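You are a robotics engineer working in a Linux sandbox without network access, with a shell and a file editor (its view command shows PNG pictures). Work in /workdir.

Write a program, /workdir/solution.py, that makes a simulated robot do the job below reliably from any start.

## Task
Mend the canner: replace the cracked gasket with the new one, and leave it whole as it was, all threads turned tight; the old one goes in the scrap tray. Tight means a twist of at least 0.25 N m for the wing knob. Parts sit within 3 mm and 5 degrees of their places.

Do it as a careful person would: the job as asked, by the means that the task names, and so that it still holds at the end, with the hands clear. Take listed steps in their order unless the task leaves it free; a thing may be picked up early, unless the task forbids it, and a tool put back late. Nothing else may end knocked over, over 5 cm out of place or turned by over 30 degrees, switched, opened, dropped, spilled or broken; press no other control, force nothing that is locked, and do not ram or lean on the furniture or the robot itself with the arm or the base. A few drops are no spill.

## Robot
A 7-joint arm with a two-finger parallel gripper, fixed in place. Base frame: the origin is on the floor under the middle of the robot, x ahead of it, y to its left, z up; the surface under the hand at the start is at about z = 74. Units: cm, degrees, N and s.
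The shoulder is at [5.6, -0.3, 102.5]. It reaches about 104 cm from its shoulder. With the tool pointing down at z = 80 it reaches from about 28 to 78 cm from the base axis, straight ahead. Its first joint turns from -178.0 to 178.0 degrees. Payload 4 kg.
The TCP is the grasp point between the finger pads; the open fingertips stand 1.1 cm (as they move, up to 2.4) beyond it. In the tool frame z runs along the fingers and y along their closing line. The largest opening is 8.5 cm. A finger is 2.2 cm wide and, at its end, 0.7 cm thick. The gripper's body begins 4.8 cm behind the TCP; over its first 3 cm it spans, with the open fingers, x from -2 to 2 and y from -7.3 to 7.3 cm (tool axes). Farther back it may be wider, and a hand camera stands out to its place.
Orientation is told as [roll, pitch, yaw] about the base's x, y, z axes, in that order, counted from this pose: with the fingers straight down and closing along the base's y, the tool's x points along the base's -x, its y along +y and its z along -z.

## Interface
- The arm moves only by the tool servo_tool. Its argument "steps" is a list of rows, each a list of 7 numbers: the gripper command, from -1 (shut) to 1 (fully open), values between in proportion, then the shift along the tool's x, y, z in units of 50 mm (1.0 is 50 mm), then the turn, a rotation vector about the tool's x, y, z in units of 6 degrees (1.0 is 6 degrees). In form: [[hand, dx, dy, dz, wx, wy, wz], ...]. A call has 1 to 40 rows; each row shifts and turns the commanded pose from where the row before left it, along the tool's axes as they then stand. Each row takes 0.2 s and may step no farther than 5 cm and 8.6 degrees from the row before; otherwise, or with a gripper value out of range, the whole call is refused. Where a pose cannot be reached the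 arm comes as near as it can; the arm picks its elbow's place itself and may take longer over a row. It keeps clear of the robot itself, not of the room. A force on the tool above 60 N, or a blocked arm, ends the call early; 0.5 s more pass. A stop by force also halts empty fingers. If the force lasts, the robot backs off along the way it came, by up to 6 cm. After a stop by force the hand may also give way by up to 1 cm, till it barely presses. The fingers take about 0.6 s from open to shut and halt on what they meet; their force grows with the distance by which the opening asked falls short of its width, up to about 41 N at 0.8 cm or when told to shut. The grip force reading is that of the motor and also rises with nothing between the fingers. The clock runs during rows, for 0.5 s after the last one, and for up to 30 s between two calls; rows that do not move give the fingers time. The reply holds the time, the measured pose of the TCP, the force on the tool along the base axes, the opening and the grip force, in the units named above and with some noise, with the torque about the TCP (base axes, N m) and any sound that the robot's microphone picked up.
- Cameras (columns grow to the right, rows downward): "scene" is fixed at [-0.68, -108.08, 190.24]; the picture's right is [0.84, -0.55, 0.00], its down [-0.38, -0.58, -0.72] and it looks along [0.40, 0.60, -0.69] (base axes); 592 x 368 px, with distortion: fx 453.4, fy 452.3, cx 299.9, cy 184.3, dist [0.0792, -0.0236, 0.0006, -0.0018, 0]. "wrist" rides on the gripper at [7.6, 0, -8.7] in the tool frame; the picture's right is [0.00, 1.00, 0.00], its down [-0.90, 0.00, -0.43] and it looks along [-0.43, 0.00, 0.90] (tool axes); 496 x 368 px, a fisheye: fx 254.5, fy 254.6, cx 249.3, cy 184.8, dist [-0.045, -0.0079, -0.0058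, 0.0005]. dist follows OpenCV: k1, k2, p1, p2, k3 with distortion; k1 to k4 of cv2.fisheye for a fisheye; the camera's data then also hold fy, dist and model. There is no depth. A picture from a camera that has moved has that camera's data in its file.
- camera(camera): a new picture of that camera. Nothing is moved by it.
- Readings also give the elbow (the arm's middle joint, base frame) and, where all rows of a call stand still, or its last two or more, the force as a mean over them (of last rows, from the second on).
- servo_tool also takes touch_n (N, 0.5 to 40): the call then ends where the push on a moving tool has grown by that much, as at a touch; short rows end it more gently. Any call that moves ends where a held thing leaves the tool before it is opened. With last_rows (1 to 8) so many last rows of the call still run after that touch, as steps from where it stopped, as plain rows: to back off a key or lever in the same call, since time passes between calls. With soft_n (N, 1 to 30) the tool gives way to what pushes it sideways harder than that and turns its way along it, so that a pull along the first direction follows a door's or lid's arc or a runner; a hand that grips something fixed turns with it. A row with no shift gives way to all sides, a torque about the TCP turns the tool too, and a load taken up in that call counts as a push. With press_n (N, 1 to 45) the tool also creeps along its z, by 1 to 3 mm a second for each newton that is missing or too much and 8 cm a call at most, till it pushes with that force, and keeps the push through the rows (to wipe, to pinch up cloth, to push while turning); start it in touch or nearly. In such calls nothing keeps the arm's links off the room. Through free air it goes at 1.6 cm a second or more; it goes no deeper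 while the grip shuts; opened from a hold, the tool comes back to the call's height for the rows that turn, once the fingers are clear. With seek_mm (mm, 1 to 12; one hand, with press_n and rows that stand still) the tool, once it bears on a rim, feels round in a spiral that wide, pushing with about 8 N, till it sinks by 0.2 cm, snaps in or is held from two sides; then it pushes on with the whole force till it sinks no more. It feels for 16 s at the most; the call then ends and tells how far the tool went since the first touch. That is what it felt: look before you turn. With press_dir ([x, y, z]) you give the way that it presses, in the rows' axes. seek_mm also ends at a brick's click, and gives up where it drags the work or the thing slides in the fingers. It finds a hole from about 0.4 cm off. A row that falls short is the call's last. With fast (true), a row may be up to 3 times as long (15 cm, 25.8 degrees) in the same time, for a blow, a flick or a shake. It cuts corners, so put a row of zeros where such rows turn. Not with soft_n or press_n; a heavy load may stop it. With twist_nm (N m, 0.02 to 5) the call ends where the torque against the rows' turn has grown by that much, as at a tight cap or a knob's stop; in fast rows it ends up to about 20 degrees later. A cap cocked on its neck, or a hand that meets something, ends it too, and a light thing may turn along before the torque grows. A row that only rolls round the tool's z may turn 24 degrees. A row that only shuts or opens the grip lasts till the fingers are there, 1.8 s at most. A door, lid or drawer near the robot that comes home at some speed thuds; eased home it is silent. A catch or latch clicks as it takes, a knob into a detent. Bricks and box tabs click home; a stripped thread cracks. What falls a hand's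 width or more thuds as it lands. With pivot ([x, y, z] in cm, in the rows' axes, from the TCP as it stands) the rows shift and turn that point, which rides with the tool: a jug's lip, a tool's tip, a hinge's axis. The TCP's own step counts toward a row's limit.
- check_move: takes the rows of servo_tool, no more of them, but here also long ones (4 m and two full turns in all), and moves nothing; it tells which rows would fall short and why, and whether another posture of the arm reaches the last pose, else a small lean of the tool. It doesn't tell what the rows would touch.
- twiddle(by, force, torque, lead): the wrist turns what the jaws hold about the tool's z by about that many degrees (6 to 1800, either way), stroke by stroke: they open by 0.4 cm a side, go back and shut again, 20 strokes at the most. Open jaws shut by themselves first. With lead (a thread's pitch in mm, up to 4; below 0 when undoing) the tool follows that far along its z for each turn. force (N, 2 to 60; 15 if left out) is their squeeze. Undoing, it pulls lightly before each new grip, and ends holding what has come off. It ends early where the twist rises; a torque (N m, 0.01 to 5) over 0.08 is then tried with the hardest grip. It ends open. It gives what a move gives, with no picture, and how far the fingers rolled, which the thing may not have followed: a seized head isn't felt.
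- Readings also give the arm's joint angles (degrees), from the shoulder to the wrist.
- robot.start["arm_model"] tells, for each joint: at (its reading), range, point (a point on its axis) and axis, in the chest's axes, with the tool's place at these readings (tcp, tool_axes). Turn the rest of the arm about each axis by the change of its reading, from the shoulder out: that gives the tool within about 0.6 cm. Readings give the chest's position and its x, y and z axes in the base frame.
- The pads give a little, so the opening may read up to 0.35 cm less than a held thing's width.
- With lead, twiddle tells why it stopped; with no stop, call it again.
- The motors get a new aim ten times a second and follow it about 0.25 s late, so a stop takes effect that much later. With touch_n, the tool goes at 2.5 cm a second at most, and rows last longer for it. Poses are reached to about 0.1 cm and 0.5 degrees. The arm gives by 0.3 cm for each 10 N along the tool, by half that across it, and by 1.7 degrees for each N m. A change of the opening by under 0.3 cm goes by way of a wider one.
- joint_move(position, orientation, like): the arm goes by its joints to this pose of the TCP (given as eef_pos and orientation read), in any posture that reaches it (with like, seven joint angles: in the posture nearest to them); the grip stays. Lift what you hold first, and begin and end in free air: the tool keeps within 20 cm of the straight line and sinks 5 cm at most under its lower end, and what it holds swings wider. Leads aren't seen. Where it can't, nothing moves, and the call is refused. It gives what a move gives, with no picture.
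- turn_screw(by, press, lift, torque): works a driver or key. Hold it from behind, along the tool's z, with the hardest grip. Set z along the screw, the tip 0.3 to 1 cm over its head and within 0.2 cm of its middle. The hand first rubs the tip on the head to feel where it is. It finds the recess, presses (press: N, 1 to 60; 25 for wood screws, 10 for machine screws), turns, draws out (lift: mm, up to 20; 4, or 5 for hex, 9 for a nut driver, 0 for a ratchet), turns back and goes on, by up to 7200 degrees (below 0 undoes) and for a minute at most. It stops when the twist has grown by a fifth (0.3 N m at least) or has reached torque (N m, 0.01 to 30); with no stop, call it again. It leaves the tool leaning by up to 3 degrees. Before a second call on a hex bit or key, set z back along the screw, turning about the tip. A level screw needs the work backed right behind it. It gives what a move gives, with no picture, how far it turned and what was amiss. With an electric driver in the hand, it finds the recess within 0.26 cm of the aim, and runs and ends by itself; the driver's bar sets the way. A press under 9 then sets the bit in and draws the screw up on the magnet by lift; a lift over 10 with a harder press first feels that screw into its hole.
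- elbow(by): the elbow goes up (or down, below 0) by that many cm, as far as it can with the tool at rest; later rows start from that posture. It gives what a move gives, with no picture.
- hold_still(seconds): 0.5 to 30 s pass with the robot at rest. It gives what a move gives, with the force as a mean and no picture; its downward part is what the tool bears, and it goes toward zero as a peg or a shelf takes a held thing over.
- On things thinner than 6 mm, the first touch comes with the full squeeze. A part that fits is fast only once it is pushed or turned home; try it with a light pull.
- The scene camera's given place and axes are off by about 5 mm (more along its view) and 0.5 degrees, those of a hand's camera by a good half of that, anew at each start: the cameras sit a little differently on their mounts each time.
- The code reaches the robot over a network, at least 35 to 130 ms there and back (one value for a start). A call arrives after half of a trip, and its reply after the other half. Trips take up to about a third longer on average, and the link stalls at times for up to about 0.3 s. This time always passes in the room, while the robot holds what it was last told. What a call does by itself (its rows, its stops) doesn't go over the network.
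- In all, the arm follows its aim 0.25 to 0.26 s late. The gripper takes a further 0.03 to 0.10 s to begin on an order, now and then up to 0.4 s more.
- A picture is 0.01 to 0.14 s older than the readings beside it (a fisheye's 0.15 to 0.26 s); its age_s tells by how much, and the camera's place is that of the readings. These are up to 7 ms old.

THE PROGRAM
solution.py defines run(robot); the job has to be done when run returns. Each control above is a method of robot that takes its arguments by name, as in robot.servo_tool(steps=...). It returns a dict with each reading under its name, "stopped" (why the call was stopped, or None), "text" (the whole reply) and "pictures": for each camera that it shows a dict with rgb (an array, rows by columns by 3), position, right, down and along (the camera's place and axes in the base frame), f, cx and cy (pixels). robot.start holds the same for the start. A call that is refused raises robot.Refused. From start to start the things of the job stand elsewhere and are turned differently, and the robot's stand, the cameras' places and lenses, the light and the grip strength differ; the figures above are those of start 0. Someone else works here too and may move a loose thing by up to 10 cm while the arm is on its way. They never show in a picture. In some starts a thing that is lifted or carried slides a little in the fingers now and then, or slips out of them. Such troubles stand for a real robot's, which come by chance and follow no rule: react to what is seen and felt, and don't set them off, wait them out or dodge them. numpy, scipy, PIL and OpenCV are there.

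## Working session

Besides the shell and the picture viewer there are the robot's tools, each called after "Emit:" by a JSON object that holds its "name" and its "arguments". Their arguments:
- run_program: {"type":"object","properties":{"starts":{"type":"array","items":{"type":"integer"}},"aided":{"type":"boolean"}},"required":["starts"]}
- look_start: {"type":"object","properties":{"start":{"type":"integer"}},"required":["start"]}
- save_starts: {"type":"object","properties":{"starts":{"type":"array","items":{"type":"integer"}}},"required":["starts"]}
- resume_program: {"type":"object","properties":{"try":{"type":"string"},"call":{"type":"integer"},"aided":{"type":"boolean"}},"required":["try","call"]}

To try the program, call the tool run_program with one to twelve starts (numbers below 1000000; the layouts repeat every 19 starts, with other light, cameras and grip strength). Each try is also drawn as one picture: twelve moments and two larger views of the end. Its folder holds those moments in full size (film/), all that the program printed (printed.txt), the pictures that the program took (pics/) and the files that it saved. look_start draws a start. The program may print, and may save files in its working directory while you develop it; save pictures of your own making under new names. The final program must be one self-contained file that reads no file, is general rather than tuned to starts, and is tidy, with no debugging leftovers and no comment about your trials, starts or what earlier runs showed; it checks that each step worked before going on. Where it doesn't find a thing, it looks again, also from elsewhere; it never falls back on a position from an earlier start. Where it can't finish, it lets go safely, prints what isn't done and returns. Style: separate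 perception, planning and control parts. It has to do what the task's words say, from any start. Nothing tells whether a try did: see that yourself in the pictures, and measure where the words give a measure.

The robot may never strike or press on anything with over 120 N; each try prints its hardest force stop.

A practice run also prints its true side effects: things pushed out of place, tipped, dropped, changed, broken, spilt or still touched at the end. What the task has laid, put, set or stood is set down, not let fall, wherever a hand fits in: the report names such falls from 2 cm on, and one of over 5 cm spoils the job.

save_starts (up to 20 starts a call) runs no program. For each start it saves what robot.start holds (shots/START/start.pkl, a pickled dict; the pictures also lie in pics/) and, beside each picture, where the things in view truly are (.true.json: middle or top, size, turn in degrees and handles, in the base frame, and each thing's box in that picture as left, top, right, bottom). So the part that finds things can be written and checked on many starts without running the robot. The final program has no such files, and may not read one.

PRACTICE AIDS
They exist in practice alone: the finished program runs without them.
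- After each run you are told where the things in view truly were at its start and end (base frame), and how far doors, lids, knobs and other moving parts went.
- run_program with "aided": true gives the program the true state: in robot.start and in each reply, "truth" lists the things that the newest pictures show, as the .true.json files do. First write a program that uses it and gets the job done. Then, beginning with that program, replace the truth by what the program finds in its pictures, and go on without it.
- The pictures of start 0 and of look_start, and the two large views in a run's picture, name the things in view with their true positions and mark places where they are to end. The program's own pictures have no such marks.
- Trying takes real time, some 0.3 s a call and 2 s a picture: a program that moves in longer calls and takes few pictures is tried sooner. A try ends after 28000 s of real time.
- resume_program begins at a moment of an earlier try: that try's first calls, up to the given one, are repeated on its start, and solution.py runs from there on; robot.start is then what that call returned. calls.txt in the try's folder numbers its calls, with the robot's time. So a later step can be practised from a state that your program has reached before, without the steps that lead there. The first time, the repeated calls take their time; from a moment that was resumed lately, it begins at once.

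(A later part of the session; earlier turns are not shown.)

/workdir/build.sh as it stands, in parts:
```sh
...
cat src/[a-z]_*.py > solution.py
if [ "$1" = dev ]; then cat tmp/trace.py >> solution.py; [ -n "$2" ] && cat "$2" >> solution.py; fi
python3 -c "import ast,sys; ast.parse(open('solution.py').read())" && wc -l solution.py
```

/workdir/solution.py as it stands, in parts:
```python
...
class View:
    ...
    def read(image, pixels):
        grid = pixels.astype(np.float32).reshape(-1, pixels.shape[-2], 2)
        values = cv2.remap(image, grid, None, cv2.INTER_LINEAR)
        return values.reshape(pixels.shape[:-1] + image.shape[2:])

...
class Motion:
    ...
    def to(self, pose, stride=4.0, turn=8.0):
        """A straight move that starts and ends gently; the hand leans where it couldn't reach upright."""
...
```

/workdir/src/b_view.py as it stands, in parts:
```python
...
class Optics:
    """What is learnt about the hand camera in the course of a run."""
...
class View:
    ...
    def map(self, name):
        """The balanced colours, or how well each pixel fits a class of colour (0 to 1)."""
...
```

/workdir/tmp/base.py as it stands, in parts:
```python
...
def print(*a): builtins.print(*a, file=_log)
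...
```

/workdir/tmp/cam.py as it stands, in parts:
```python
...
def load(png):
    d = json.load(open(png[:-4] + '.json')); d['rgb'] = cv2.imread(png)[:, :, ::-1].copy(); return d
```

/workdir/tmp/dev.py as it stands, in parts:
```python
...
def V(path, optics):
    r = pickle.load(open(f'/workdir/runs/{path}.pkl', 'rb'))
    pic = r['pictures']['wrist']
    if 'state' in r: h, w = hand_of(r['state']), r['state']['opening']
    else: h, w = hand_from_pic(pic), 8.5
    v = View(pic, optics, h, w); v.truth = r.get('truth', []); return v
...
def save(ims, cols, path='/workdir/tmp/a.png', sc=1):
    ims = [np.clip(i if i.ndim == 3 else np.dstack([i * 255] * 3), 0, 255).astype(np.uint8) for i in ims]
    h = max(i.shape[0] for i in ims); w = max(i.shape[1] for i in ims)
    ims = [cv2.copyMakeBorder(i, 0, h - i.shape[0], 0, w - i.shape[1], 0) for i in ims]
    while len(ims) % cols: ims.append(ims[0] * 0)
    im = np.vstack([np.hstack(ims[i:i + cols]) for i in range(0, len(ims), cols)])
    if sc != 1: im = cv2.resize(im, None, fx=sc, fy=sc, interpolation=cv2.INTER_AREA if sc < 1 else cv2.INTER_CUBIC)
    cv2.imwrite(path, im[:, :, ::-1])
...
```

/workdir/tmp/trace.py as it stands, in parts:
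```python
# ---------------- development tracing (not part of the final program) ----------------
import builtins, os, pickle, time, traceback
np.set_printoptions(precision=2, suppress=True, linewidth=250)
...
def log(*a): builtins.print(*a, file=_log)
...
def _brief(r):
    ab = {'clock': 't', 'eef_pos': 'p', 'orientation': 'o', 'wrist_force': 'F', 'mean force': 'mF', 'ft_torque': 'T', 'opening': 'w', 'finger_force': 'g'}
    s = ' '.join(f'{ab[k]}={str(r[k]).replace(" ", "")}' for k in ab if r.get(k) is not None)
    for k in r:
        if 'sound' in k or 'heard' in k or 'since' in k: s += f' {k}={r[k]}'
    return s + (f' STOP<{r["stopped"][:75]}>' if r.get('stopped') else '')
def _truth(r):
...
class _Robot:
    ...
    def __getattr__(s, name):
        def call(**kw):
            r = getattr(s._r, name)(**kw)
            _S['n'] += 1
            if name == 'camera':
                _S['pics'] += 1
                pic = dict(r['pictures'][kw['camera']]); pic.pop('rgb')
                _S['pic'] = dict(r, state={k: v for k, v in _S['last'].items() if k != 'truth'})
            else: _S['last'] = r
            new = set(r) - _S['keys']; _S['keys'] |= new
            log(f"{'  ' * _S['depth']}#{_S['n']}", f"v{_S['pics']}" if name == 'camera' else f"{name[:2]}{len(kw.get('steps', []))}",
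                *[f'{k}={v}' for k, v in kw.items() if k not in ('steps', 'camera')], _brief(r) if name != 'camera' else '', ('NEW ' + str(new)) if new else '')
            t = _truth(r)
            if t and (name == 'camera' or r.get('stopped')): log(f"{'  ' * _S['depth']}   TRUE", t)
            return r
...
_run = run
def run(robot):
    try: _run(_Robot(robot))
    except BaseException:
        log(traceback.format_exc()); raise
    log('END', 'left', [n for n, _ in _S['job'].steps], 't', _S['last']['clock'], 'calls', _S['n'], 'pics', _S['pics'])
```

View /workdir/runs/017_start4/film.png

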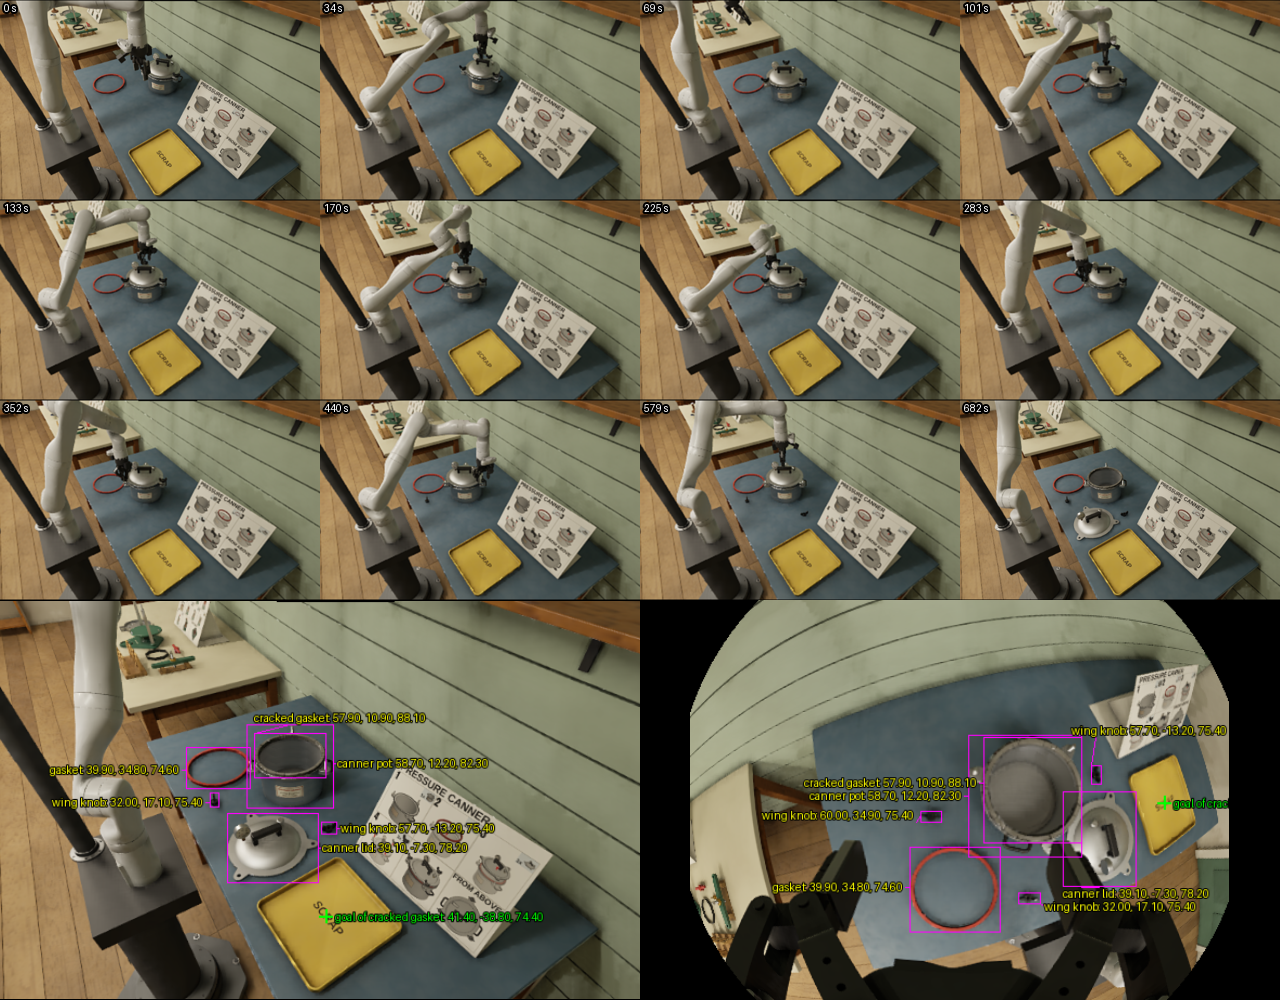

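```bash
cd /workdir && cat > tmp/t30.py <<'E'
import pickle, glob, sys, numpy as np
for run in sys.argv[1:]:
    n=len(glob.glob(f'runs/{run}/v*.pkl'))
    print(run)
    for i in range(1,n+1):
        r=pickle.load(open(f'runs/{run}/v{i}.pkl','rb'))['state']; p=r['eef_pos']
        print(f"{i:3d} az={np.degrees(np.arctan2(p[1],p[0]-5.8)):5.0f} d={np.hypot(p[0]-5.8,p[1]):3.0f} z={p[2]:4.0f} o={np.round(r['orientation'])} j={np.round(r['joint angles'])} e={np.round(r['elbow'])}")
E
python3 tmp/t30.py 017_start4 | cut -c1-140; python3 tmp/t30.py 017_start2 | cut -c1-140 | head -14
timeout 20 python3 - <<'E'
G={}
exec(open('/workdir/solution.py').read().split('# ---------------- development')[0],G)
import numpy as np
a=np.array([81.5,48.3,75.5,86.,0,0])
print('lean needed at the drifted aim:', G['leaning_out'](a))
G['Motion'](a,2.5).to(G['raised'](a,36.5)); print('returned')
E
echo "exit $?"
```

```text
017_start4
  1 az=  -38 d= 51 z= 120 o=[   0.   25. -180.] j=[-42.  15.  12.  66. -23.  84.  53.] e=[ 14.  -8. 143.]
  2 az=  -15 d= 42 z= 120 o=[   0.   25. -180.] j=[-23.  -3.  -0.  86. -10.  74.  24.] e=[  4.   0. 144.]
  3 az=   14 d= 41 z= 120 o=[   0.   25. -180.] j=[ -7.  -3. -25.  86.   6.  73. -19.] e=[  4.  -0. 145.]
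  4 az=   38 d= 51 z= 120 o=[   0.   25. -180.] j=[ 22.  18. -41.  67.  33.  86. -59.] e=[ 18.   4. 143.]
  5 az=   11 d= 68 z= 104 o=[ -6.  -0. 101.] j=[  7.  54. -21.  24.  18.  98. -95.] e=[ 40.   4. 127.]
  6 az=   11 d= 68 z= 104 o=[  5.  -0. -79.] j=[  4.  57. -42.  21.  37. 101.  82.] e=[ 41.   2. 126.]
  7 az=   12 d= 53 z= 104 o=[  0.  -0. 102.] j=[  -2.   34.  -27.   65.   14.   85. -100.] e=[ 29.  -1. 138.]
  8 az=   12 d= 53 z= 104 o=[ -0.  -0. -78.] j=[-17.  46. -69.  64.  43.  95.  62.] e=[ 34.  -9. 132.]
  9 az=   12 d= 53 z= 102 o=[  -0.    0. -138.] j=[-14.  42. -55.  67.  33.  87.   7.] e=[ 32.  -7. 134.]
 10 az=   12 d= 53 z= 110 o=[ -0.   0. 162.] j=[  6.  32. -11.  55.   6.  94. -34.] e=[ 28.   2. 139.]
 11 az=   38 d= 51 z= 120 o=[   0.   25. -180.] j=[ 36.  15. -18.  67.  24.  84. -53.] e=[ 15.   6. 143.]
 12 az=   14 d= 41 z= 120 o=[   0.   25. -180.] j=[ 14.  -3.  -6.  87.   8.  73. -21.] e=[  4.  -1. 144.]
 13 az=  -15 d= 42 z= 120 o=[  0.  25. 180.] j=[-1. -4. 20. 86. -8. 74. 22.] e=[  3.  -0. 145.]
 14 az=  -39 d= 52 z= 120 o=[   0.   25. -180.] j=[-26.  16.  35.  66. -31.  87.  58.] e=[ 16.  -6. 143.]
 15 az=   12 d= 53 z= 104 o=[  0.   0. 102.] j=[ 13.  31.   2.  66.  -1.  83. -89.] e=[ 27.   4. 139.]
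 16 az=   12 d= 53 z= 104 o=[  0.  -0. -78.] j=[-16.  43. -62.  64.  37.  91.  65.] e=[ 33.  -9. 134.]
 17 az=   21 d= 63 z=  97 o=[  0.  -0. 149.] j=[ 11.  52. -30.  45.  23.  88. -63.] e=[ 38.   6. 129.]
 18 az=   33 d= 64 z=  79 o=[  0.   0. -90.] j=[ 14.  71. -57.  56.  55.  76.  30.] e=[ 45.   8. 117.]
 19 az=   33 d= 65 z= 101 o=[  -0.   -0. -147.] j=[ 22.  58. -51.  30.  42. 102. -13.] e=[ 39.  13. 126.]
 20 az=   12 d= 53 z= 104 o=[ -0.   0. -78.] j=[-18.  48. -74.  64.  46.  96.  60.] e=[ 35. -11. 131.]
 21 az=   12 d= 53 z= 104 o=[ -0.   0. 102.] j=[ 42.  40.  63.  67. -35.  92. -65.] e=[ 27.  18. 134.]
 22 az=   16 d= 40 z=  97 o=[  0.   0. 148.] j=[ 56.  23.  55. 102. -20.  66. -26.] e=[ 16.  13. 141.]
 23 az=   33 d= 31 z=  79 o=[ -0.  -0. -90.] j=[ 15.  31. -23. 131.  31.  23.  26.] e=[ 27.   5. 139.]
 24 az=   33 d= 31 z= 101 o=[   0.   -0. -147.] j=[  0.   5. -35. 109.   3.  67.  -3.] e=[ 10.  -1. 144.]
 25 az=   12 d= 53 z= 104 o=[  0.   0. -78.] j=[ -8.  36. -39.  64.  22.  86.  75.] e=[ 30.  -4. 137.]
 26 az=   12 d= 53 z= 104 o=[ -0.   0. 102.] j=[ 43.  42.  68.  67. -38.  94. -62.] e=[ 28.  19. 134.]
 27 az=   -1 d= 58 z=  97 o=[  0.  -0. 149.] j=[ 22.  48.  54.  62. -37.  86.  -8.] e=[ 35.  11. 130.]
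 28 az=  -14 d= 54 z=  79 o=[  -0.    0. -180.] j=[-34.  53. -37.  85.  36.  54. -13.] e=[ 33. -19. 128.]
 29 az=  -14 d= 54 z= 101 o=[ -0.   0. 166.] j=[-34.  38. -40.  67.  23.  82. -16.] e=[ 27. -15. 136.]
 30 az=  -39 d= 51 z= 120 o=[ -0.  25. 180.] j=[-83.  22. -55.  65.   4.  80.  34.] e=[  7. -15. 141.]
 31 az=  -15 d= 42 z= 120 o=[ -0.  25. 180.] j=[-90.  -4. -61.  85. -16.  75.  30.] e=[  5.   4. 144.]
 32 az=   14 d= 41 z= 120 o=[ -0.  25. 180.] j=[-83. -24. -64.  86. -29.  79.  15.] e=[  3.  18. 141.]
 33 az=   38 d= 51 z= 120 o=[ -0.  25. 180.] j=[-89. -38. -79.  66. -39.  90.  -7.] e=[  4.  27. 135.]
 34 az=   12 d= 53 z= 104 o=[ -0.  -0. 102.] j=[-150.  -34. -140.   66.  -21.   87.  -72.] e=[ 26.  13. 137.]
 35 az=   12 d= 53 z= 104 o=[  0.   0. -78.] j=[-169.  -30. -176.   66.   -2.   83.   94.] e=[ 27.   6. 139.]
 36 az=  -15 d= 34 z=  83 o=[ -0.   0. 178.] j=[-163.  -32. -131.  123.  -38.   42.   56.] e=[ 28.   8. 138.]
 37 az=  -15 d= 34 z= 101 o=[ -0.   0. 165.] j=[-142.  -17. -109.  105.  -17.   70.   24.] e=[ 15.   9. 142.]
 38 az=   12 d= 53 z= 103 o=[ -0.   0. 102.] j=[-138.  -46. -106.   67.  -44.   95.  -58.] e=[ 28.  22. 131.]
 39 az=   12 d= 53 z= 103 o=[  0.   0. -78.] j=[-153.  -34. -147.   67.  -18.   84.  105.] e=[ 26.  12. 138.]
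 40 az=  -34 d= 48 z= 103 o=[  0.   0. 170.] j=[-175.  -50.  -87.   78.  -52.  100.   68.] e=[ 38.   4. 129.]
 41 az=  -34 d= 48 z= 104 o=[  0.   0. 170.] j=[-175.  -49.  -88.   77.  -50.   99.   66.] e=[ 38.   4. 130.]
 42 az=  -34 d= 48 z= 105 o=[  1.   1. 170.] j=[-175.  -47.  -89.   76.  -48.   99.   65.] e=[ 37.   4. 131.]
 43 az=   -8 d= 44 z= 104 o=[  1.   1. 170.] j=[-144.  -49.  -79.   85.  -50.  101.   47.] e=[ 32.  20. 129.]
 44 az=   17 d= 49 z= 104 o=[  1.   1. 170.] j=[-126.  -52.  -84.   73.  -54.  104.   15.] e=[ 24.  28. 128.]
 45 az=   35 d= 62 z= 104 o=[  1.   1. 170.] j=[-128.  -58.  -96.   37.  -64.  111.  -22.] e=[ 27.  29. 124.]
 46 az=   19 d= 59 z= 100 o=[  -8.  -16. -161.] j=[-166.  -60. -176.   19.  -11.  118.    3.] e=[ 41.  10. 123.]
 47 az=   24 d= 60 z= 103 o=[  -4.  -12. -168.] j=[-161.  -58. -173.   16.  -12.  118.   -8.] e=[ 39.  14. 125.]
 48 az=    3 d= 59 z= 102 o=[  -4.  -12. -168.] j=[-174.  -57. -147.   22.  -28.  116.   18.] e=[ 41.   5. 125.]
 49 az=    0 d= 60 z= 102 o=[  -4.  -12. -168.] j=[-176.  -59. -137.   20.  -36.  118.   22.] e=[ 42.   4. 124.]
 50 az=   -1 d= 60 z= 101 o=[  -4.  -11. -168.] j=[-175.  -59. -129.   23.  -42.  117.   25.] e=[ 42.   4. 124.]
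 51 az=    1 d= 60 z= 101 o=[  -4.  -12. -168.] j=[-175.  -59. -137.   21.  -36.  117.   22.] e=[ 42.   5. 124.]
 52 az=   14 d= 56 z= 115 o=[  -1.   12. -180.] j=[-142.  -33. -125.   54.  -30.   92.    6.] e=[ 24.  15. 138.]
 53 az=   -8 d= 55 z= 114 o=[  -1.   12. -180.] j=[-166.  -31. -126.   58.  -32.   92.   29.] e=[ 27.   7. 139.]
 54 az=  -19 d= 58 z= 114 o=[ -1.  13. 180.] j=[-175.  -47.  -88.   50.  -67.  110.   50.] e=[ 37.   4. 131.]
 55 az=  -19 d= 58 z= 114 o=[ -1.  13. 180.] j=[-175.  -48.  -86.   50.  -69.  111.   51.] e=[ 37.   4. 130.]
 56 az=    9 d= 59 z= 114 o=[  -1.   -0. -159.] j=[-173.  -48. -176.   15.   -5.  118.   15.] e=[ 37.   6. 131.]
 57 az=   29 d= 61 z= 125 o=[  0.  22. 168.] j=[-145.  -45. -143.    1.  -18.  118.  -36.] e=[ 29.  19. 132.]
 58 az=   10 d= 50 z= 125 o=[  0.  22. 168.] j=[-135.  -18. -127.   56.  -11.   91.  -11.] e=[ 14.  11. 142.]
 59 az=  -15 d= 46 z= 125 o=[  0.  22. 168.] j=[-156.  -11. -123.   64.  -15.   89.   16.] e=[ 13.   5. 144.]
 60 az=  -32 d= 49 z= 126 o=[  1.  22. 168.] j=[-175.  -30.  -83.   58.  -55.  108.   53.] e=[ 27.   3. 139.]
 61 az=   -4 d= 53 z= 125 o=[  2.   8. 174.] j=[-175.  -34. -139.   24.  -26.  118.    9.] e=[ 30.   4. 137.]
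 62 az=  -48 d= 40 z= 134 o=[  1.  33. 164.] j=[-176.  -10.  -86.   58.  -42.  105.   55.] e=[ 14.   2. 144.]
 63 az=  -17 d= 35 z= 134 o=[  1.  33. 164.] j=[-113.  -26.  -37.   70.  -45.  105.   38.] e=[ 13.  17. 140.]
 64 az=   15 d= 41 z= 134 o=[  1.  33. 164.] j=[-101.  -35.  -48.   60.  -45.  106.    8.] e=[ 10.  25. 137.]
 65 az=   34 d= 55 z= 134 o=[  1.  33. 164.] j=[-125.  -37. -103.    9.  -34.  118.  -37.] e=[ 20.  22. 136.]
017_start2
  1 az=  -38 d= 51 z= 120 o=[  -0.   25. -180.] j=[-64.  16. -20.  66. -12.  81.  45.] e=[ 11. -11. 143.]
  2 az=  -15 d= 42 z= 120 o=[   0.   25. -180.] j=[-51.  -2. -27.  86. -12.  74.  26.] e=[  4.   1. 145.]
  3 az=   14 d= 41 z= 120 o=[   0.   25. -180.] j=[-43.  -4. -56.  86.   2.  72. -14.] e=[  2.   2. 145.]
  4 az=   38 d= 51 z= 120 o=[   0.   25. -180.] j=[ 13.  22. -59.  66.  42.  90. -64.] e=[ 21.   2. 142.]
  5 az=   15 d= 65 z= 104 o=[ -2.   0. 105.] j=[  8.  56. -40.  22.  34. 104. -98.] e=[ 41.   5. 126.]
  6 az=   15 d= 65 z= 104 o=[  1.   0. -75.] j=[  7.  59. -57.  22.  49. 106.  79.] e=[ 41.   3. 125.]
  7 az=   37 d= 52 z= 104 o=[ -0.   0. -53.] j=[  6.  47. -73.  66.  44.  95.  59.] e=[ 36.   3. 132.]
  8 az=   37 d= 52 z= 104 o=[  0.  -0. 127.] j=[ 68.  39.  64.  69. -34.  91. -64.] e=[ 17.  25. 135.]
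  9 az=   37 d= 52 z= 104 o=[  0.  -0. -53.] j=[ 48.  30.  21.  68. -10.  83.  98.] e=[ 21.  16. 139.]
 10 az=   37 d= 52 z= 104 o=[ -0.   0. 127.] j=[ 71.  42.  73.  70. -40.  94. -60.] e=[ 16.  27. 133.]
 11 az=   36 d= 52 z= 102 o=[   0.   -0. -114.] j=[ 60.  34.  44.  72. -23.  83.  47.] e=[ 19.  21. 137.]
 12 az=   36 d= 52 z= 110 o=[   0.    0. -174.] j=[ 64.  36.  61.  60. -32.  99.  -8.] e=[ 18.  23. 136.]
 13 az=   38 d= 51 z= 120 o=[  0.  25. 180.] j=[ 96.  24.  78.  70. -14.  81. -24.] e=[  5.  18. 141.]
exit 124
```

```bash
cd /workdir && sed -n '/STEP take the knobs/,/STEP put the old/p' runs/017_start4/log.txt | grep -v "= search" | sed -e 's/ T=\[[^]]*\]//; s/ F=\[[^]]*\]\( mF\)/\1/; s/^ *//' | grep -v '^\[' | cut -c1-190 | awk 'NR>14 && NR<135'
```

```text
#40 v14  
TRUE pot(58.0,11.0,74.0,-32) gask(39.9,34.8,74.0,95) lid(57.9,11.0,88.7,-32) knob(65.1,22.4,89.6,-32) knob(44.6,11.5,89.6,-32) knob(64.3,-0.8,89.6,-32) old(58.0,11.0,87.5,-32)
= fit_outline [v11 v12 v13 v14] Outline [57.52,10.91,88.7,-31.69,0.,0.] [1 1 0 4 0 0] [0.90 0.60 0.40 0.25] -> Fit([57.75,10.89,88.7,-31.69,0.,0.] sup=0.76) 
= fit_outline [v11 v12 v13 v14] Outline [39.91,34.44,74.,0.,0.,0.] [1 1 0 0 0 0] -> Fit([39.77,34.6,74.,0.,0.,0.] sup=0.90) 
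= fit_outline [v11 v12 v13 v14] Outline [41.71,-39.38,74.,6.,0.,0.] [1 1 0 4 0 0] [1.20 0.70 0.40] -> Fit([41.67,-39.28,74.,3.89,0.,0.] sup=0.96) 
> stud 0
> locate_canner
> locate lid [-90 90]
#41 se22 t=84.7 p=[57.61,10.77,104.02] o=[0.0,0.2,102.1] mF=[0.21,0.01,-0.39] w=8.55 g=0.1 
#42 v15  
TRUE pot(58.0,11.0,74.0,-32) gask(39.9,34.8,74.0,95) lid(57.9,11.0,88.7,-32) knob(65.1,22.4,89.6,-32) knob(44.6,11.5,89.6,-32) knob(64.3,-0.8,89.6,-32) old(58.0,11.0,87.5,-32)
#43 se11 t=88.7 p=[57.72,10.9,104.02] o=[0.1,-0.1,-77.8] mF=[0.01,-0.14,0.19] w=8.55 g=0.0 
#44 v16  
TRUE pot(58.0,11.0,74.0,-32) gask(39.9,34.8,74.0,95) lid(57.9,11.0,88.7,-32) knob(65.1,22.4,89.6,-32) knob(44.6,11.5,89.6,-32) knob(64.3,-0.8,89.6,-32) old(58.0,11.0,87.5,-32)
= fit_outline [v15 v16] Outline [58.15,11.29,88.7,-31.69,0.,0.] [1 1 0 4 0 0] [0.90 0.60 0.40 0.25] -> Fit([57.8,10.91,88.7,-31.86,0.,0.] sup=0.76) 
< locate [57.8,10.91,88.7,-31.86,0.,0.]
< locate_canner [57.8,10.91,87.5,-31.86,0.,0.]
< stud .
= plan_knob_rest first knob [64.88,22.3,89.6,0.,0.,0.] -> [60.,35.,74.,270.,0.,0.] 
> unscrew
> _reach_round_knob middle=135
#45 se24 t=94.9 p=[64.79,22.3,96.96] o=[0.1,-0.2,148.7] mF=[0.25,-0.02,-0.49] w=6.44 g=0.0 
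#46 v17  
TRUE pot(58.0,11.0,74.0,-32) gask(39.9,34.8,74.0,95) lid(57.9,11.0,88.7,-32) knob(65.1,22.4,89.6,-32) knob(44.6,11.5,89.6,-32) knob(64.3,-0.8,89.6,-32) old(58.0,11.0,87.5,-32)
= fit_knob [v17] [[64.58,22.,89.6,0.,0.,0.] [64.58,22.,89.6,10.,0.,0.] [64.58,22.,89.6,20.,0.,0.] [64.58,22.,89.6,30.,0.,0.] [64.58,22.,89.6,40.,0.,0.] [64.58,22.,89.6,50.,0.,0.]] [[0.2,0.,0
> close_in [65.03,22.26,92.35,147.5,0.,0.] 6.40
#47 se13 t=98.5 p=[64.96,22.24,96.88] o=[0.0,-0.1,147.7] mF=[0.02,0.16,-0.2] w=6.44 g=0.1 
#48 se9 touch_n=6 t=101.0 p=[64.95,22.18,92.38] o=[0.0,-0.1,147.7] F=[0.3,0.0,0.0] w=6.44 g=0.1 
#49 se1 t=101.9 p=[65.02,22.28,92.4] o=[0.0,-0.1,147.7] F=[-0.5,-1.0,-0.3] w=6.44 g=0.0 
< close_in True
#50 se17 t=106.3 p=[65.07,22.3,92.45] o=[0.2,0.0,-69.0] F=[3.9,0.6,1.6] w=2.2 g=43.8 
#51 se10 t=110.2 p=[64.9,22.43,92.47] o=[-0.2,0.0,110.8] F=[0.3,-0.5,0.4] w=6.38 g=0.0 
#52 se9 t=113.9 p=[65.04,22.34,92.53] o=[0.3,-0.2,-69.0] F=[1.5,-0.3,2.4] w=2.19 g=43.4 
#53 se10 t=117.8 p=[65.0,22.39,92.5] o=[0.1,0.3,110.8] F=[-1.0,0.5,0.1] w=6.48 g=0.0 
#54 se9 t=121.5 p=[65.01,22.38,92.58] o=[0.3,0.0,-68.8] F=[1.1,2.4,1.3] w=2.21 g=44.1 
#55 se10 t=125.5 p=[64.93,22.36,92.55] o=[0.1,0.2,110.9] F=[0.1,-0.3,0.3] w=6.35 g=0.0 
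#56 se9 t=129.1 p=[64.99,22.4,92.7] o=[0.3,-0.1,-69.2] F=[-0.4,0.2,1.2] w=2.2 g=44.4 
#57 se10 t=132.7 p=[64.94,22.39,92.67] o=[-0.2,0.0,110.7] F=[-0.8,-0.5,0.4] w=6.37 g=0.2 
#58 se9 t=136.6 p=[64.98,22.42,92.79] o=[0.2,-0.1,-68.8] F=[-0.1,2.9,0.3] w=2.2 g=43.7 
#59 se10 t=140.5 p=[64.95,22.41,92.71] o=[-0.1,0.0,110.8] F=[1.6,-0.4,0.6] w=6.41 g=0.0 
#60 se9 t=144.2 p=[64.99,22.38,92.86] o=[0.2,0.0,-68.7] F=[-2.8,0.0,1.4] w=2.2 g=44.5 
#61 se10 t=148.1 p=[64.9,22.36,92.87] o=[-0.1,0.2,110.6] F=[-0.6,-0.3,-0.1] w=6.36 g=0.1 
#62 se9 t=151.8 p=[64.94,22.41,92.91] o=[0.4,-0.1,-69.0] F=[1.5,2.9,0.7] w=2.2 g=43.8 
#63 se10 t=155.6 p=[64.92,22.39,92.9] o=[-0.3,0.0,110.7] F=[0.4,0.4,-0.6] w=6.48 g=0.1 
#64 se9 t=159.3 p=[64.97,22.38,93.07] o=[0.4,-0.1,-68.8] F=[-1.3,3.0,0.3] w=2.22 g=44.0 
> _is_on_thread
#65 se3 t=160.6 p=[64.97,22.38,93.07] o=[0.3,-0.1,-68.8] mF=[-2.78,1.39,-0.09] w=2.22 g=43.9 
#66 se3 t=161.8 p=[64.97,22.38,93.07] o=[0.3,-0.1,-69.1] mF=[-0.56,1.12,-3.6] w=2.22 g=43.6 
< _is_on_thread True
#67 se10 t=166.5 p=[64.98,22.34,93.02] o=[-0.2,0.0,110.8] F=[0.3,0.2,0.4] w=6.37 g=0.1 
#68 se9 t=170.2 p=[64.94,22.45,93.1] o=[0.3,0.0,-68.8] F=[-0.1,2.9,0.5] w=2.22 g=44.0 
> _is_on_thread
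#69 se3 t=171.4 p=[64.94,22.45,93.1] o=[0.2,0.0,-68.8] mF=[-0.09,2.94,-2.39] w=2.22 g=43.9 
< _is_on_thread True
#70 se10 t=175.3 p=[64.97,22.38,93.13] o=[-0.2,0.1,110.9] F=[1.2,-0.5,-0.6] w=6.43 g=0.1 
#71 se9 t=179.4 p=[64.98,22.4,93.15] o=[0.2,0.1,-68.9] F=[-1.7,2.0,0.6] w=2.19 g=43.8 
> _is_on_thread
#72 se3 t=180.6 p=[64.98,22.41,93.15] o=[0.2,0.1,-68.6] mF=[-0.66,3.2,-1.81] w=2.19 g=44.0 
#73 se3 t=181.9 p=[64.98,22.41,93.15] o=[0.1,0.0,-68.5] mF=[-0.85,2.84,-3.33] w=2.19 g=44.3 
< _is_on_thread True
#74 se10 t=186.2 p=[64.99,22.38,93.16] o=[-0.1,0.1,110.5] F=[-0.5,0.0,-0.3] w=6.39 g=0.0 
#75 se9 t=190.0 p=[64.96,22.43,93.22] o=[0.3,-0.1,-68.8] F=[-1.0,2.9,0.6] w=2.23 g=44.2 
> _is_on_thread
#76 se3 t=191.2 p=[64.96,22.43,93.22] o=[0.2,-0.1,-68.8] mF=[0.19,3.43,-1.97] w=2.23 g=44.2 
#77 se3 t=192.4 p=[64.96,22.43,93.22] o=[0.2,-0.1,-69.0] mF=[-1.07,1.33,-4.9] w=2.23 g=44.3 
< _is_on_thread True
#78 se10 t=196.7 p=[64.89,22.39,93.23] o=[-0.1,0.0,110.7] F=[-0.4,-0.2,0.9] w=6.46 g=0.1 
#79 se9 t=200.4 p=[64.96,22.39,93.33] o=[0.2,-0.1,-68.6] F=[-3.4,0.9,0.9] w=2.23 g=44.3 
> _is_on_thread
#80 se3 t=201.7 p=[64.96,22.39,93.33] o=[0.3,-0.1,-68.9] mF=[-0.91,0.99,-0.19] w=2.23 g=43.5 
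#81 se3 t=202.9 p=[64.96,22.39,93.33] o=[0.2,-0.1,-69.0] mF=[-0.39,1.25,-4.36] w=2.23 g=43.9 
< _is_on_thread True
#82 se10 t=207.6 p=[64.9,22.39,93.33] o=[-0.1,0.1,110.9] F=[-0.6,0.2,0.8] w=6.36 g=0.1 
#83 se9 t=211.3 p=[64.97,22.41,93.43] o=[0.2,0.0,-69.1] F=[-1.3,1.6,1.7] w=2.23 g=43.5 
> _is_on_thread
#84 se3 t=212.6 p=[64.95,22.41,93.47] o=[0.2,0.0,-69.3] mF=[-0.33,0.12,-0.27] w=2.23 g=43.9 
#85 se3 t=213.8 p=[64.96,22.4,93.62] o=[0.3,0.0,-69.3] mF=[-0.12,-0.09,-0.19] w=2.23 g=43.9 
#86 se3 t=215.1 p=[64.95,22.4,93.74] o=[0.3,0.0,-69.3] mF=[-0.35,-0.06,-0.05] w=2.23 g=43.3 
#87 se3 t=216.3 p=[64.95,22.38,93.94] o=[0.3,0.0,-69.3] mF=[-0.02,-0.13,-0.13] w=2.23 g=43.8 
#88 se3 t=217.5 p=[64.96,22.4,94.05] o=[0.3,0.0,-69.3] mF=[0.14,0.27,-0.29] w=2.23 g=44.3 
#89 se3 t=218.8 p=[64.97,22.41,94.17] o=[0.3,0.0,-69.3] mF=[-0.01,0.28,-0.12] w=2.23 g=43.5 
< _is_on_thread False
< unscrew [64.97,22.41,91.42,290.7,0.11,-0.28]
> lift 2.00
#90 se5 t=220.4 p=[65.02,22.3,96.27] o=[0.3,0.0,-69.3] F=[-0.2,-0.8,0.4] w=2.23 g=43.0 
> put [60.,35.,74.,270.,0.,0.]
> bring [60.,35.,75.,270.,0.,0.]
#91 se21 t=225.2 p=[59.77,35.13,78.91] o=[0.1,0.0,-89.7] mF=[-0.03,-0.22,-0.35] w=2.23 g=44.0 
> look_at_load
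#92 v18  
TRUE pot(57.9,11.0,74.0,-32) gask(39.9,34.8,74.0,95) lid(57.8,11.0,88.7,-32) knob(59.8,35.1,76.0,68) knob(64.3,-0.8,89.6,-32) old(57.9,11.0,87.5,-32)
= fit_knob [v18] [[59.76,35.13,76.16,270.3,0.,-0.1] [59.76,36.03,76.16,270.3,0.,-0.1] [59.76,35.88,76.16,270.3,0.,-0.1] [59.76,35.73,76.16,270.3,0.,-0.1] [59.76,35.58,76.16,270.3,0.,-0.1] [5
< look_at_load inf
#93 se5 t=227.1 p=[59.86,35.06,77.81] o=[0.1,0.0,-89.7] mF=[-0.21,0.18,-0.63] w=2.23 g=44.1 
#94 se1 t=227.9 p=[59.98,35.01,77.83] o=[0.2,0.0,-89.7] F=[0.9,0.0,-0.4] w=2.23 g=43.8 
#95 se1 t=228.7 p=[60.02,34.94,77.66] o=[0.1,0.0,-90.2] F=[-0.4,0.0,0.1] w=2.23 g=44.0 
#96 se1 t=229.6 p=[60.05,34.95,77.77] o=[0.2,0.0,-90.2] F=[1.1,-0.2,0.4] w=2.23 g=43.3 
> set_down 74.00
#97 se9 touch_n=2.0 t=231.5 p=[59.98,34.98,76.88] o=[0.1,0.0,-90.2] F=[-1.0,0.0,0.6] w=2.23 g=44.0 STOP<stopped in row 6: the force on the tool changed by as much as was asked; th> NEW {'sto
TRUE pot(57.9,11.0,74.0,-32) gask(39.9,34.8,74.0,95) lid(57.8,11.0,88.7,-32) knob(60.0,34.9,74.0,68) knob(64.3,-0.8,89.6,-32) old(57.9,11.0,87.5,-32)
< set_down 0.13
> let_go 4.50
#98 se6 t=233.5 p=[60.01,35.0,81.34] o=[0.1,0.0,-90.2] F=[0.8,-0.1,-0.7] w=4.52 g=0.0 
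> locate first knob
#99 se18 t=237.8 p=[60.0,34.98,100.97] o=[-0.2,-0.2,-146.9] mF=[-0.08,0.18,-0.18] w=8.52 g=0.0 
#100 v19  
TRUE pot(57.9,11.0,74.0,-32) gask(39.9,34.8,74.0,95) lid(57.8,11.0,88.7,-32) knob(60.0,34.9,74.0,68) knob(44.5,11.4,89.6,-32) knob(64.3,-0.8,89.6,-32) old(57.9,11.0,87.5,-32)
= fit_knob [v19] [[59.37,33.88,74.,0.,0.,0.] [59.37,33.88,74.,10.,0.,0.] [59.37,33.88,74.,20.,0.,0.] [59.37,33.88,74.,30.,0.,0.] [59.37,33.88,74.,40.,0.,0.] [59.37,33.88,74.,50.,0.,0.]] [[0.
< locate [59.98,34.67,74.,68.15,0.,0.]
> stud 1
> locate_canner
> locate lid [-90 90]
#101 se16 t=242.1 p=[57.73,10.95,103.87] o=[-0.1,0.0,-78.0] mF=[0.05,-0.56,0.26] w=8.52 g=0.1 
#102 v20  
TRUE pot(57.9,11.0,74.0,-32) gask(39.9,34.8,74.0,95) lid(57.8,11.0,88.7,-32) knob(60.0,34.9,74.0,68) knob(44.5,11.4,89.6,-32) knob(64.3,-0.8,89.6,-32) old(57.9,11.0,87.5,-32)
#103 se11 t=245.5 p=[57.89,10.95,104.0] o=[-0.1,0.0,101.9] mF=[-0.24,0.01,-0.09] w=8.52 g=0.1 
#104 v21  
TRUE pot(57.9,11.0,74.0,-32) gask(39.9,34.8,74.0,95) lid(57.8,11.0,88.7,-32) knob(60.0,34.9,74.0,68) knob(44.5,11.4,89.6,-32) knob(64.3,-0.8,89.6,-32) old(57.9,11.0,87.5,-32)
= fit_outline [v20 v21] Outline [57.8,11.31,88.7,-31.86,0.,0.] [1 1 0 4 0 0] [0.90 0.60 0.40 0.25] -> Fit([57.75,10.89,88.7,-31.6,0.,0.] sup=0.80) 
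< locate [57.75,10.89,88.7,-31.6,0.,0.]
```

```bash
cd /workdir && grep -E "fit_knob|look_at_load|set_down |MOUNT|< locate|STEP" runs/017_start4/log.txt | sed -e 's/^ *//; s/\[\[.*\]\] \[\[0\.[0-9]*,.*$//' | cut -c1-150 | head -60; grep -E "^\[0\.,0\.,0\.,5\.|\]\] -> |] -> " runs/017_start4/log.txt | grep -v "search\|outline" | sed 's/.*-> //' ; sed -n '/STEP set the lid/,/STEP put the old/p' runs/017_start4/log.txt | grep -v "= search" | sed -e 's/ T=\[[^]]*\]//; s/ F=\[[^]]*\]\( mF\)/\1/; s/^ *//' | cut -c1-200 | tail -42
```

```text
STEP draw the canner within reach at call 0 t=0.0
< locate [72.52,12.31,88.7,-51.79,0.,0.]
< locate_canner [72.52,12.31,87.5,-51.79,0.,0.]
< locate [57.92,10.91,88.7,-31.69,0.,0.]
< locate_canner [57.92,10.91,87.5,-31.69,0.,0.]
MOUNT [ 0.23  0.22 -0.1   0.14  0.02 -0.06] gains [0.97 1.   1.07]
STEP take the knobs off at call 31 t=65.3
< locate [57.8,10.91,88.7,-31.86,0.,0.]
< locate_canner [57.8,10.91,87.5,-31.86,0.,0.]
= fit_knob [v17] 
> look_at_load
= fit_knob [v18] 
< look_at_load inf
> set_down 74.00
< set_down 0.13
= fit_knob [v19] 
< locate [59.98,34.67,74.,68.15,0.,0.]
< locate [57.75,10.89,88.7,-31.6,0.,0.]
< locate_canner [57.75,10.89,87.5,-31.6,0.,0.]
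= fit_knob [v22] 
> look_at_load
= fit_knob [v23] 
< look_at_load inf
> set_down 74.00
< set_down 0.07
= fit_knob [v24] 
< locate [32.,16.8,74.,68.15,0.,0.]
< locate [57.71,10.91,88.7,-31.39,0.,0.]
< locate_canner [57.71,10.91,87.5,-31.39,0.,0.]
= fit_knob [v27] 
> look_at_load
= fit_knob [v28] 
< look_at_load 0.37
> set_down 74.00
< set_down 0.06
= fit_knob [v29] 
< locate [57.65,-13.27,74.,172.5,0.,0.]
STEP set the lid aside at call 222 t=547.7
= fit_knob [v33] 
= fit_knob [v32] 
= fit_knob [v31] 
< locate [57.7,10.81,88.7,-31.63,0.,0.]
< locate_canner [57.7,10.81,87.5,-31.63,0.,0.]
> look_at_load
< look_at_load 0.08
> set_down 74.00
< set_down 0.05
< locate [38.97,-8.94,74.,-1.78,0.,0.]
< locate [57.77,10.81,87.5,-31.57,0.,0.]
STEP put the old gasket in the scrap tray at call 253 t=610.5
< locate [41.63,-39.03,74.,3.96,0.,0.]
[60.,35.,74.,270.,0.,0.] 
[[65.03,22.26,89.6,147.5,0.,0.] 0.76] 
[[59.75,34.51,76.16,278.3,0.,-0.1] 0.24] 
[[59.98,34.67,74.,68.15,0.,0.] 0.67] 
[32.,17.,74.,270.,0.,0.] 
[[44.42,11.37,89.6,147.55,0.,0.] 0.80] 
[[31.95,16.13,76.12,278.78,-0.1,0.1] 0.25] 
[[32.,16.8,74.,68.15,0.,0.] 0.60] 
[58.,-13.,74.,180.,0.,0.] 
[[64.18,-0.86,89.6,148.75,0.,0.] 0.72] 
[[58.58,-12.78,76.11,166.5,0.1,0.] 0.49] 
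[[57.65,-13.27,74.,172.5,0.,0.] 0.63] 
[[59.95,34.68,74.,71.25,0.,0.] 0.59] 
[[31.92,16.77,74.,69.35,0.,0.] 0.62] 
[[57.72,-13.33,74.,172.5,0.,0.] 0.57] (0.5s)
> close_in [57.7,10.81,95.75,148.37,0.,0.] 5.00
#236 se24 t=579.0 p=[57.39,10.73,100.19] o=[-0.2,0.1,148.4] mF=[0.03,-0.09,-0.28] w=5.04 g=0.1 
#237 se9 touch_n=6 t=581.6 p=[57.56,10.8,95.77] o=[-0.2,0.1,148.4] F=[-0.3,-0.3,0.3] w=5.04 g=0.1 
#238 se1 t=582.5 p=[57.65,10.7,95.79] o=[-0.2,0.1,148.4] F=[0.1,0.2,1.1] w=5.04 g=0.1 
#239 se1 t=583.3 p=[57.69,10.82,95.75] o=[-0.2,0.1,148.4] F=[0.1,0.1,-0.5] w=5.04 g=0.0 
< close_in True
#240 se1 t=584.5 p=[57.76,10.9,95.78] o=[-0.2,0.1,148.4] mF=[0.95,1.24,0.27] w=2.2 g=43.8 
< take True
> lift 3.00
#241 se6 t=586.4 p=[57.72,10.83,98.74] o=[-0.1,0.1,148.4] F=[0.8,-0.8,-6.5] w=2.2 g=44.0 
> put [39.,-9.,74.,-1.63,0.,0.]
> bring [39.,-9.,75.,-1.63,0.,0.]
#242 se26 t=592.2 p=[38.83,-8.97,83.06] o=[-0.1,0.1,178.2] mF=[0.1,0.06,-7.45] w=2.2 g=43.9 
> look_at_load
#243 v36  
TRUE pot(57.9,10.9,74.0,-32) gask(39.9,34.8,74.0,95) lid(38.8,-8.9,76.0,-2) knob(60.0,34.9,74.0,68) knob(32.0,17.1,74.0,67) knob(57.7,-13.2,74.0,-8) old(57.9,10.9,87.5,-32) tray(41.4,-38.8,74.0,-86)
= fit_outline [v36] Outline [38.82,-9.09,75.98,-1.83,-0.1,0.] [0.50 0.50 0.20 1 1 1] [0.90 0.60 0.40 0.25] -> Fit([38.75,-9.11,76.02,-1.62,0.12,0.26] sup=1.00) 
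< look_at_load 0.08
#244 se5 t=594.0 p=[38.95,-8.95,82.03] o=[0.1,0.4,178.2] mF=[0.17,0.01,-7.08] w=2.2 g=43.7 
#245 se1 t=594.9 p=[39.03,-8.84,82.03] o=[0.2,0.5,178.2] F=[0.2,0.4,-6.9] w=2.2 g=43.8 
> set_down 74.00
#246 se9 touch_n=5.0 t=597.0 p=[39.06,-8.83,81.09] o=[0.0,0.2,178.2] F=[1.0,0.0,-6.1] w=2.2 g=44.0 STOP<stopped in row 7: the force on the tool changed by as much as was asked; th> 
TRUE pot(57.9,10.9,74.0,-32) gask(39.9,34.8,74.0,95) lid(39.0,-8.8,74.0,-2) knob(60.0,34.9,74.0,68) knob(32.0,17.1,74.0,67) knob(57.7,-13.2,74.0,-8) old(57.9,10.9,87.5,-32) tray(41.4,-38.8,74.0,-86)
< set_down 0.05
> let_go 5.00
#247 se6 t=599.2 p=[38.96,-8.84,85.58] o=[-0.1,0.4,178.2] F=[-0.2,0.6,0.0] w=5.04 g=0.2 
> locate lid
#248 se11 t=602.1 p=[38.93,-8.99,100.9] o=[-0.2,0.4,164.9] mF=[0.05,0.12,0.13] w=8.52 g=0.0 
#249 v37  
TRUE pot(57.9,10.9,74.0,-32) gask(39.9,34.8,74.0,95) lid(39.0,-8.8,74.0,-2) knob(60.0,34.9,74.0,68) knob(32.0,17.1,74.0,67) knob(57.7,-13.2,74.0,-8) old(57.9,10.9,87.5,-32) tray(41.4,-38.8,74.0,-86)
= fit_outline [v37] Outline [39.39,-8.98,74.,-1.62,0.,0.] [1 1 0 4 0 0] [0.90 0.60 0.40 0.25] -> Fit([38.97,-8.94,74.,-1.78,0.,0.] sup=0.98) 
< locate [38.97,-8.94,74.,-1.78,0.,0.]
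> locate pot [-90 90]
#250 se15 t=606.4 p=[57.64,10.74,102.92] o=[-0.3,0.2,102.0] mF=[0.14,0.02,0.08] w=8.52 g=0.0 
#251 v38  
TRUE pot(57.9,10.9,74.0,-32) gask(39.9,34.8,74.0,95) lid(39.0,-8.8,74.0,-2) knob(60.0,34.9,74.0,68) knob(32.0,17.1,74.0,67) knob(57.7,-13.2,74.0,-8) old(57.9,10.9,87.5,-32)
#252 se11 t=610.5 p=[57.59,10.82,102.89] o=[0.3,0.0,-78.2] mF=[0.09,0.18,-0.45] w=8.52 g=0.0 
#253 v39  
TRUE pot(57.9,10.9,74.0,-32) gask(39.9,34.8,74.0,95) lid(39.0,-8.8,74.0,-2) knob(60.0,34.9,74.0,68) knob(32.0,17.1,74.0,67) knob(57.7,-13.2,74.0,-8) old(57.9,10.9,87.5,-32)
= fit_outline [v38 v39] Outline [57.7,10.81,87.5,-31.63,0.,0.] [1 1 0 4 0 0] [0.80 0.50 0.30 0.20] -> Fit([57.77,10.81,87.5,-31.57,0.,0.] sup=0.87) 
< locate [57.77,10.81,87.5,-31.57,0.,0.]
STEP put the old gasket in the scrap tray at call 253 t=610.5
```

```bash
cd /workdir && cat > tmp/t31.py <<'E'
import sys; sys.path.insert(0,'tmp')
from dev import *
def load(run,n):
    r=pickle.load(open(f'/workdir/runs/{run}/v{n}.pkl','rb')); o=Optics(); o.mount=r['mount']; o.gains=r['gains']
    return V(f'{run}/v{n}',o)
if __name__=='__main__':
    vs=[load(sys.argv[1],n) for n in sys.argv[2:]]
    save([v.map('rgb') for v in vs],3)
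E
python3 tmp/t31.py 017_start4 18 23 28 36 38 39
```

```text
(no output)
```

View /workdir/tmp/a.png

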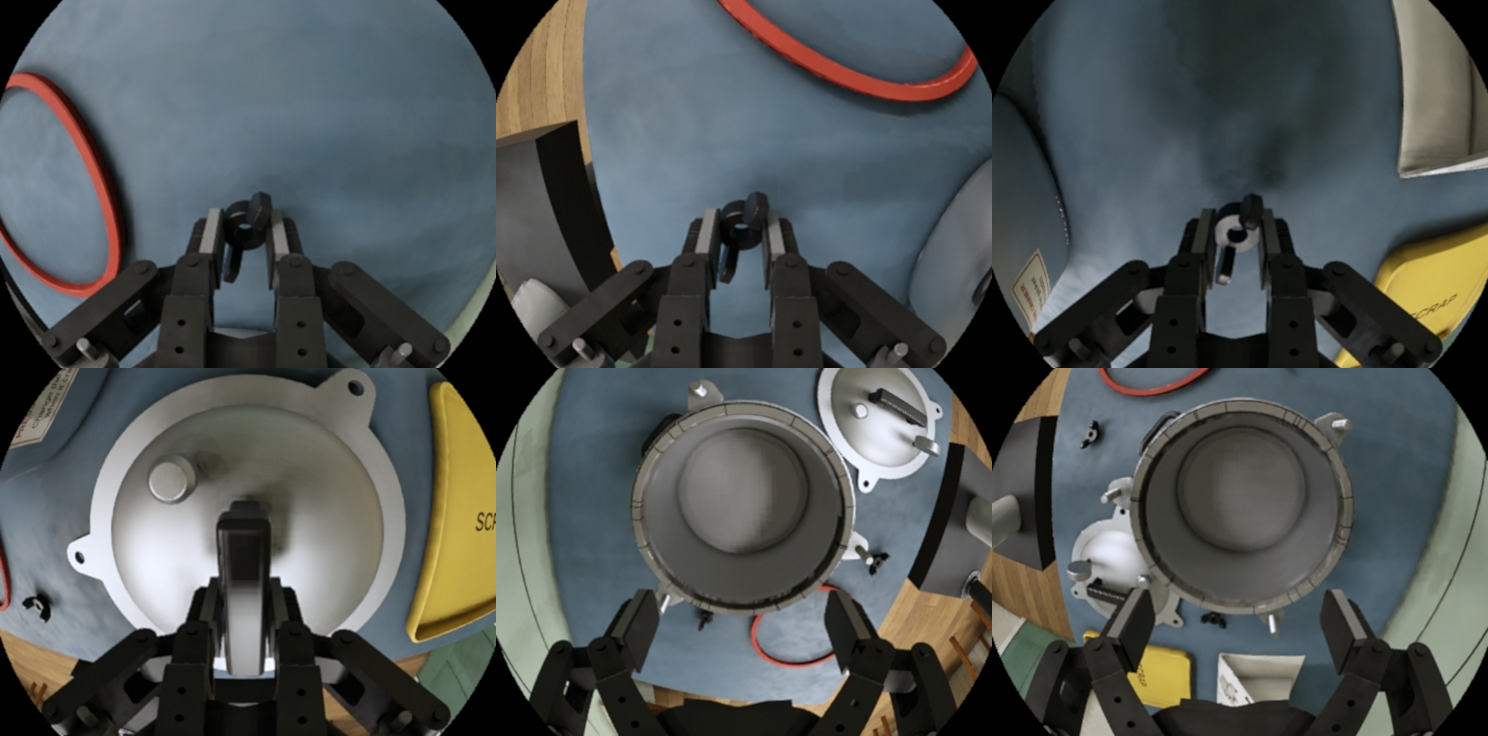

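```bash
cd /workdir && python3 - <<'E'
s=open('tmp/trace.py').read()
s=s.replace("import builtins, os, pickle, time, traceback","import builtins, faulthandler, os, pickle, time, traceback")
s=s.replace("""        def call(**kw):
            r =""","""        def call(**kw):
            faulthandler.dump_traceback_later(400, exit=True, file=_log)
            r =""")
s=s.replace("""def run(robot):
    try: _run(_Robot(robot))""","""def run(robot):
    faulthandler.dump_traceback_later(400, exit=True, file=_log)
    try: _run(_Robot(robot))""")
s=s.replace("""        log(traceback.format_exc()); raise
""","""        log(traceback.format_exc()); raise
    finally: faulthandler.cancel_dump_traceback_later()
""")
s=s.replace("""    return s + (f' STOP""","""        if k.startswith('out of reach'): s += f' SHORT<{r[k]}>'
    s += ' j=' + str([round(a) for a in r['joint angles']]).replace(' ', '')
    return s + (f' STOP""")
open('tmp/trace.py','w').write(s)
E
cat > solution.py <<'E'
import numpy as np, faulthandler
def show(tag, r):
    print(tag, r['clock'], r['eef_pos'], r['orientation'], [round(a) for a in r['joint angles']], r['elbow'], r['stopped'], {k: v for k, v in r.items() if k not in KEYS})
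KEYS = {'stopped','clock','eef_pos','orientation','wrist_force','ft_torque','opening','finger_force','joint angles','elbow','text','pictures','chest position','chest axes','mean force',"joints allow a turn about the tool's z of",'truth'}
def run(robot):
    faulthandler.dump_traceback_later(300, exit=True)
    for x, y in ((46, -32), (46, -11), (46, 10), (46, 31)):
        az = np.degrees(np.arctan2(y, x - 5.8))
        try: show('jm', robot.joint_move(position=[x, y, 120], orientation=[0, 25, 180], like=[az, 10, 0, 75, 0, 80, -az]))
        except robot.Refused as e: print('refused', e)
    show('jm', robot.joint_move(position=[58, 11, 104], orientation=[0, 0, 102], like=[12, 30, 0, 65, 0, 85, -90]))
    show('roll', robot.servo_tool(steps=[[1, 0, 0, 0, 0, 0, -3.75]] * 8))
    show('elbow', robot.elbow(by=20))
    show('still', robot.servo_tool(steps=[[1, 0, 0, 0, 0, 0, 0]]))
    show('roll', robot.servo_tool(steps=[[1, 0, 0, 0, 0, 0, 3.75]] * 8))
    show('elbow', robot.elbow(by=20))
    try: show('elbow', robot.elbow(by=20))
    except robot.Refused as e: print('refused', e)
    faulthandler.cancel_dump_traceback_later()
E
```

```text
(no output)
```

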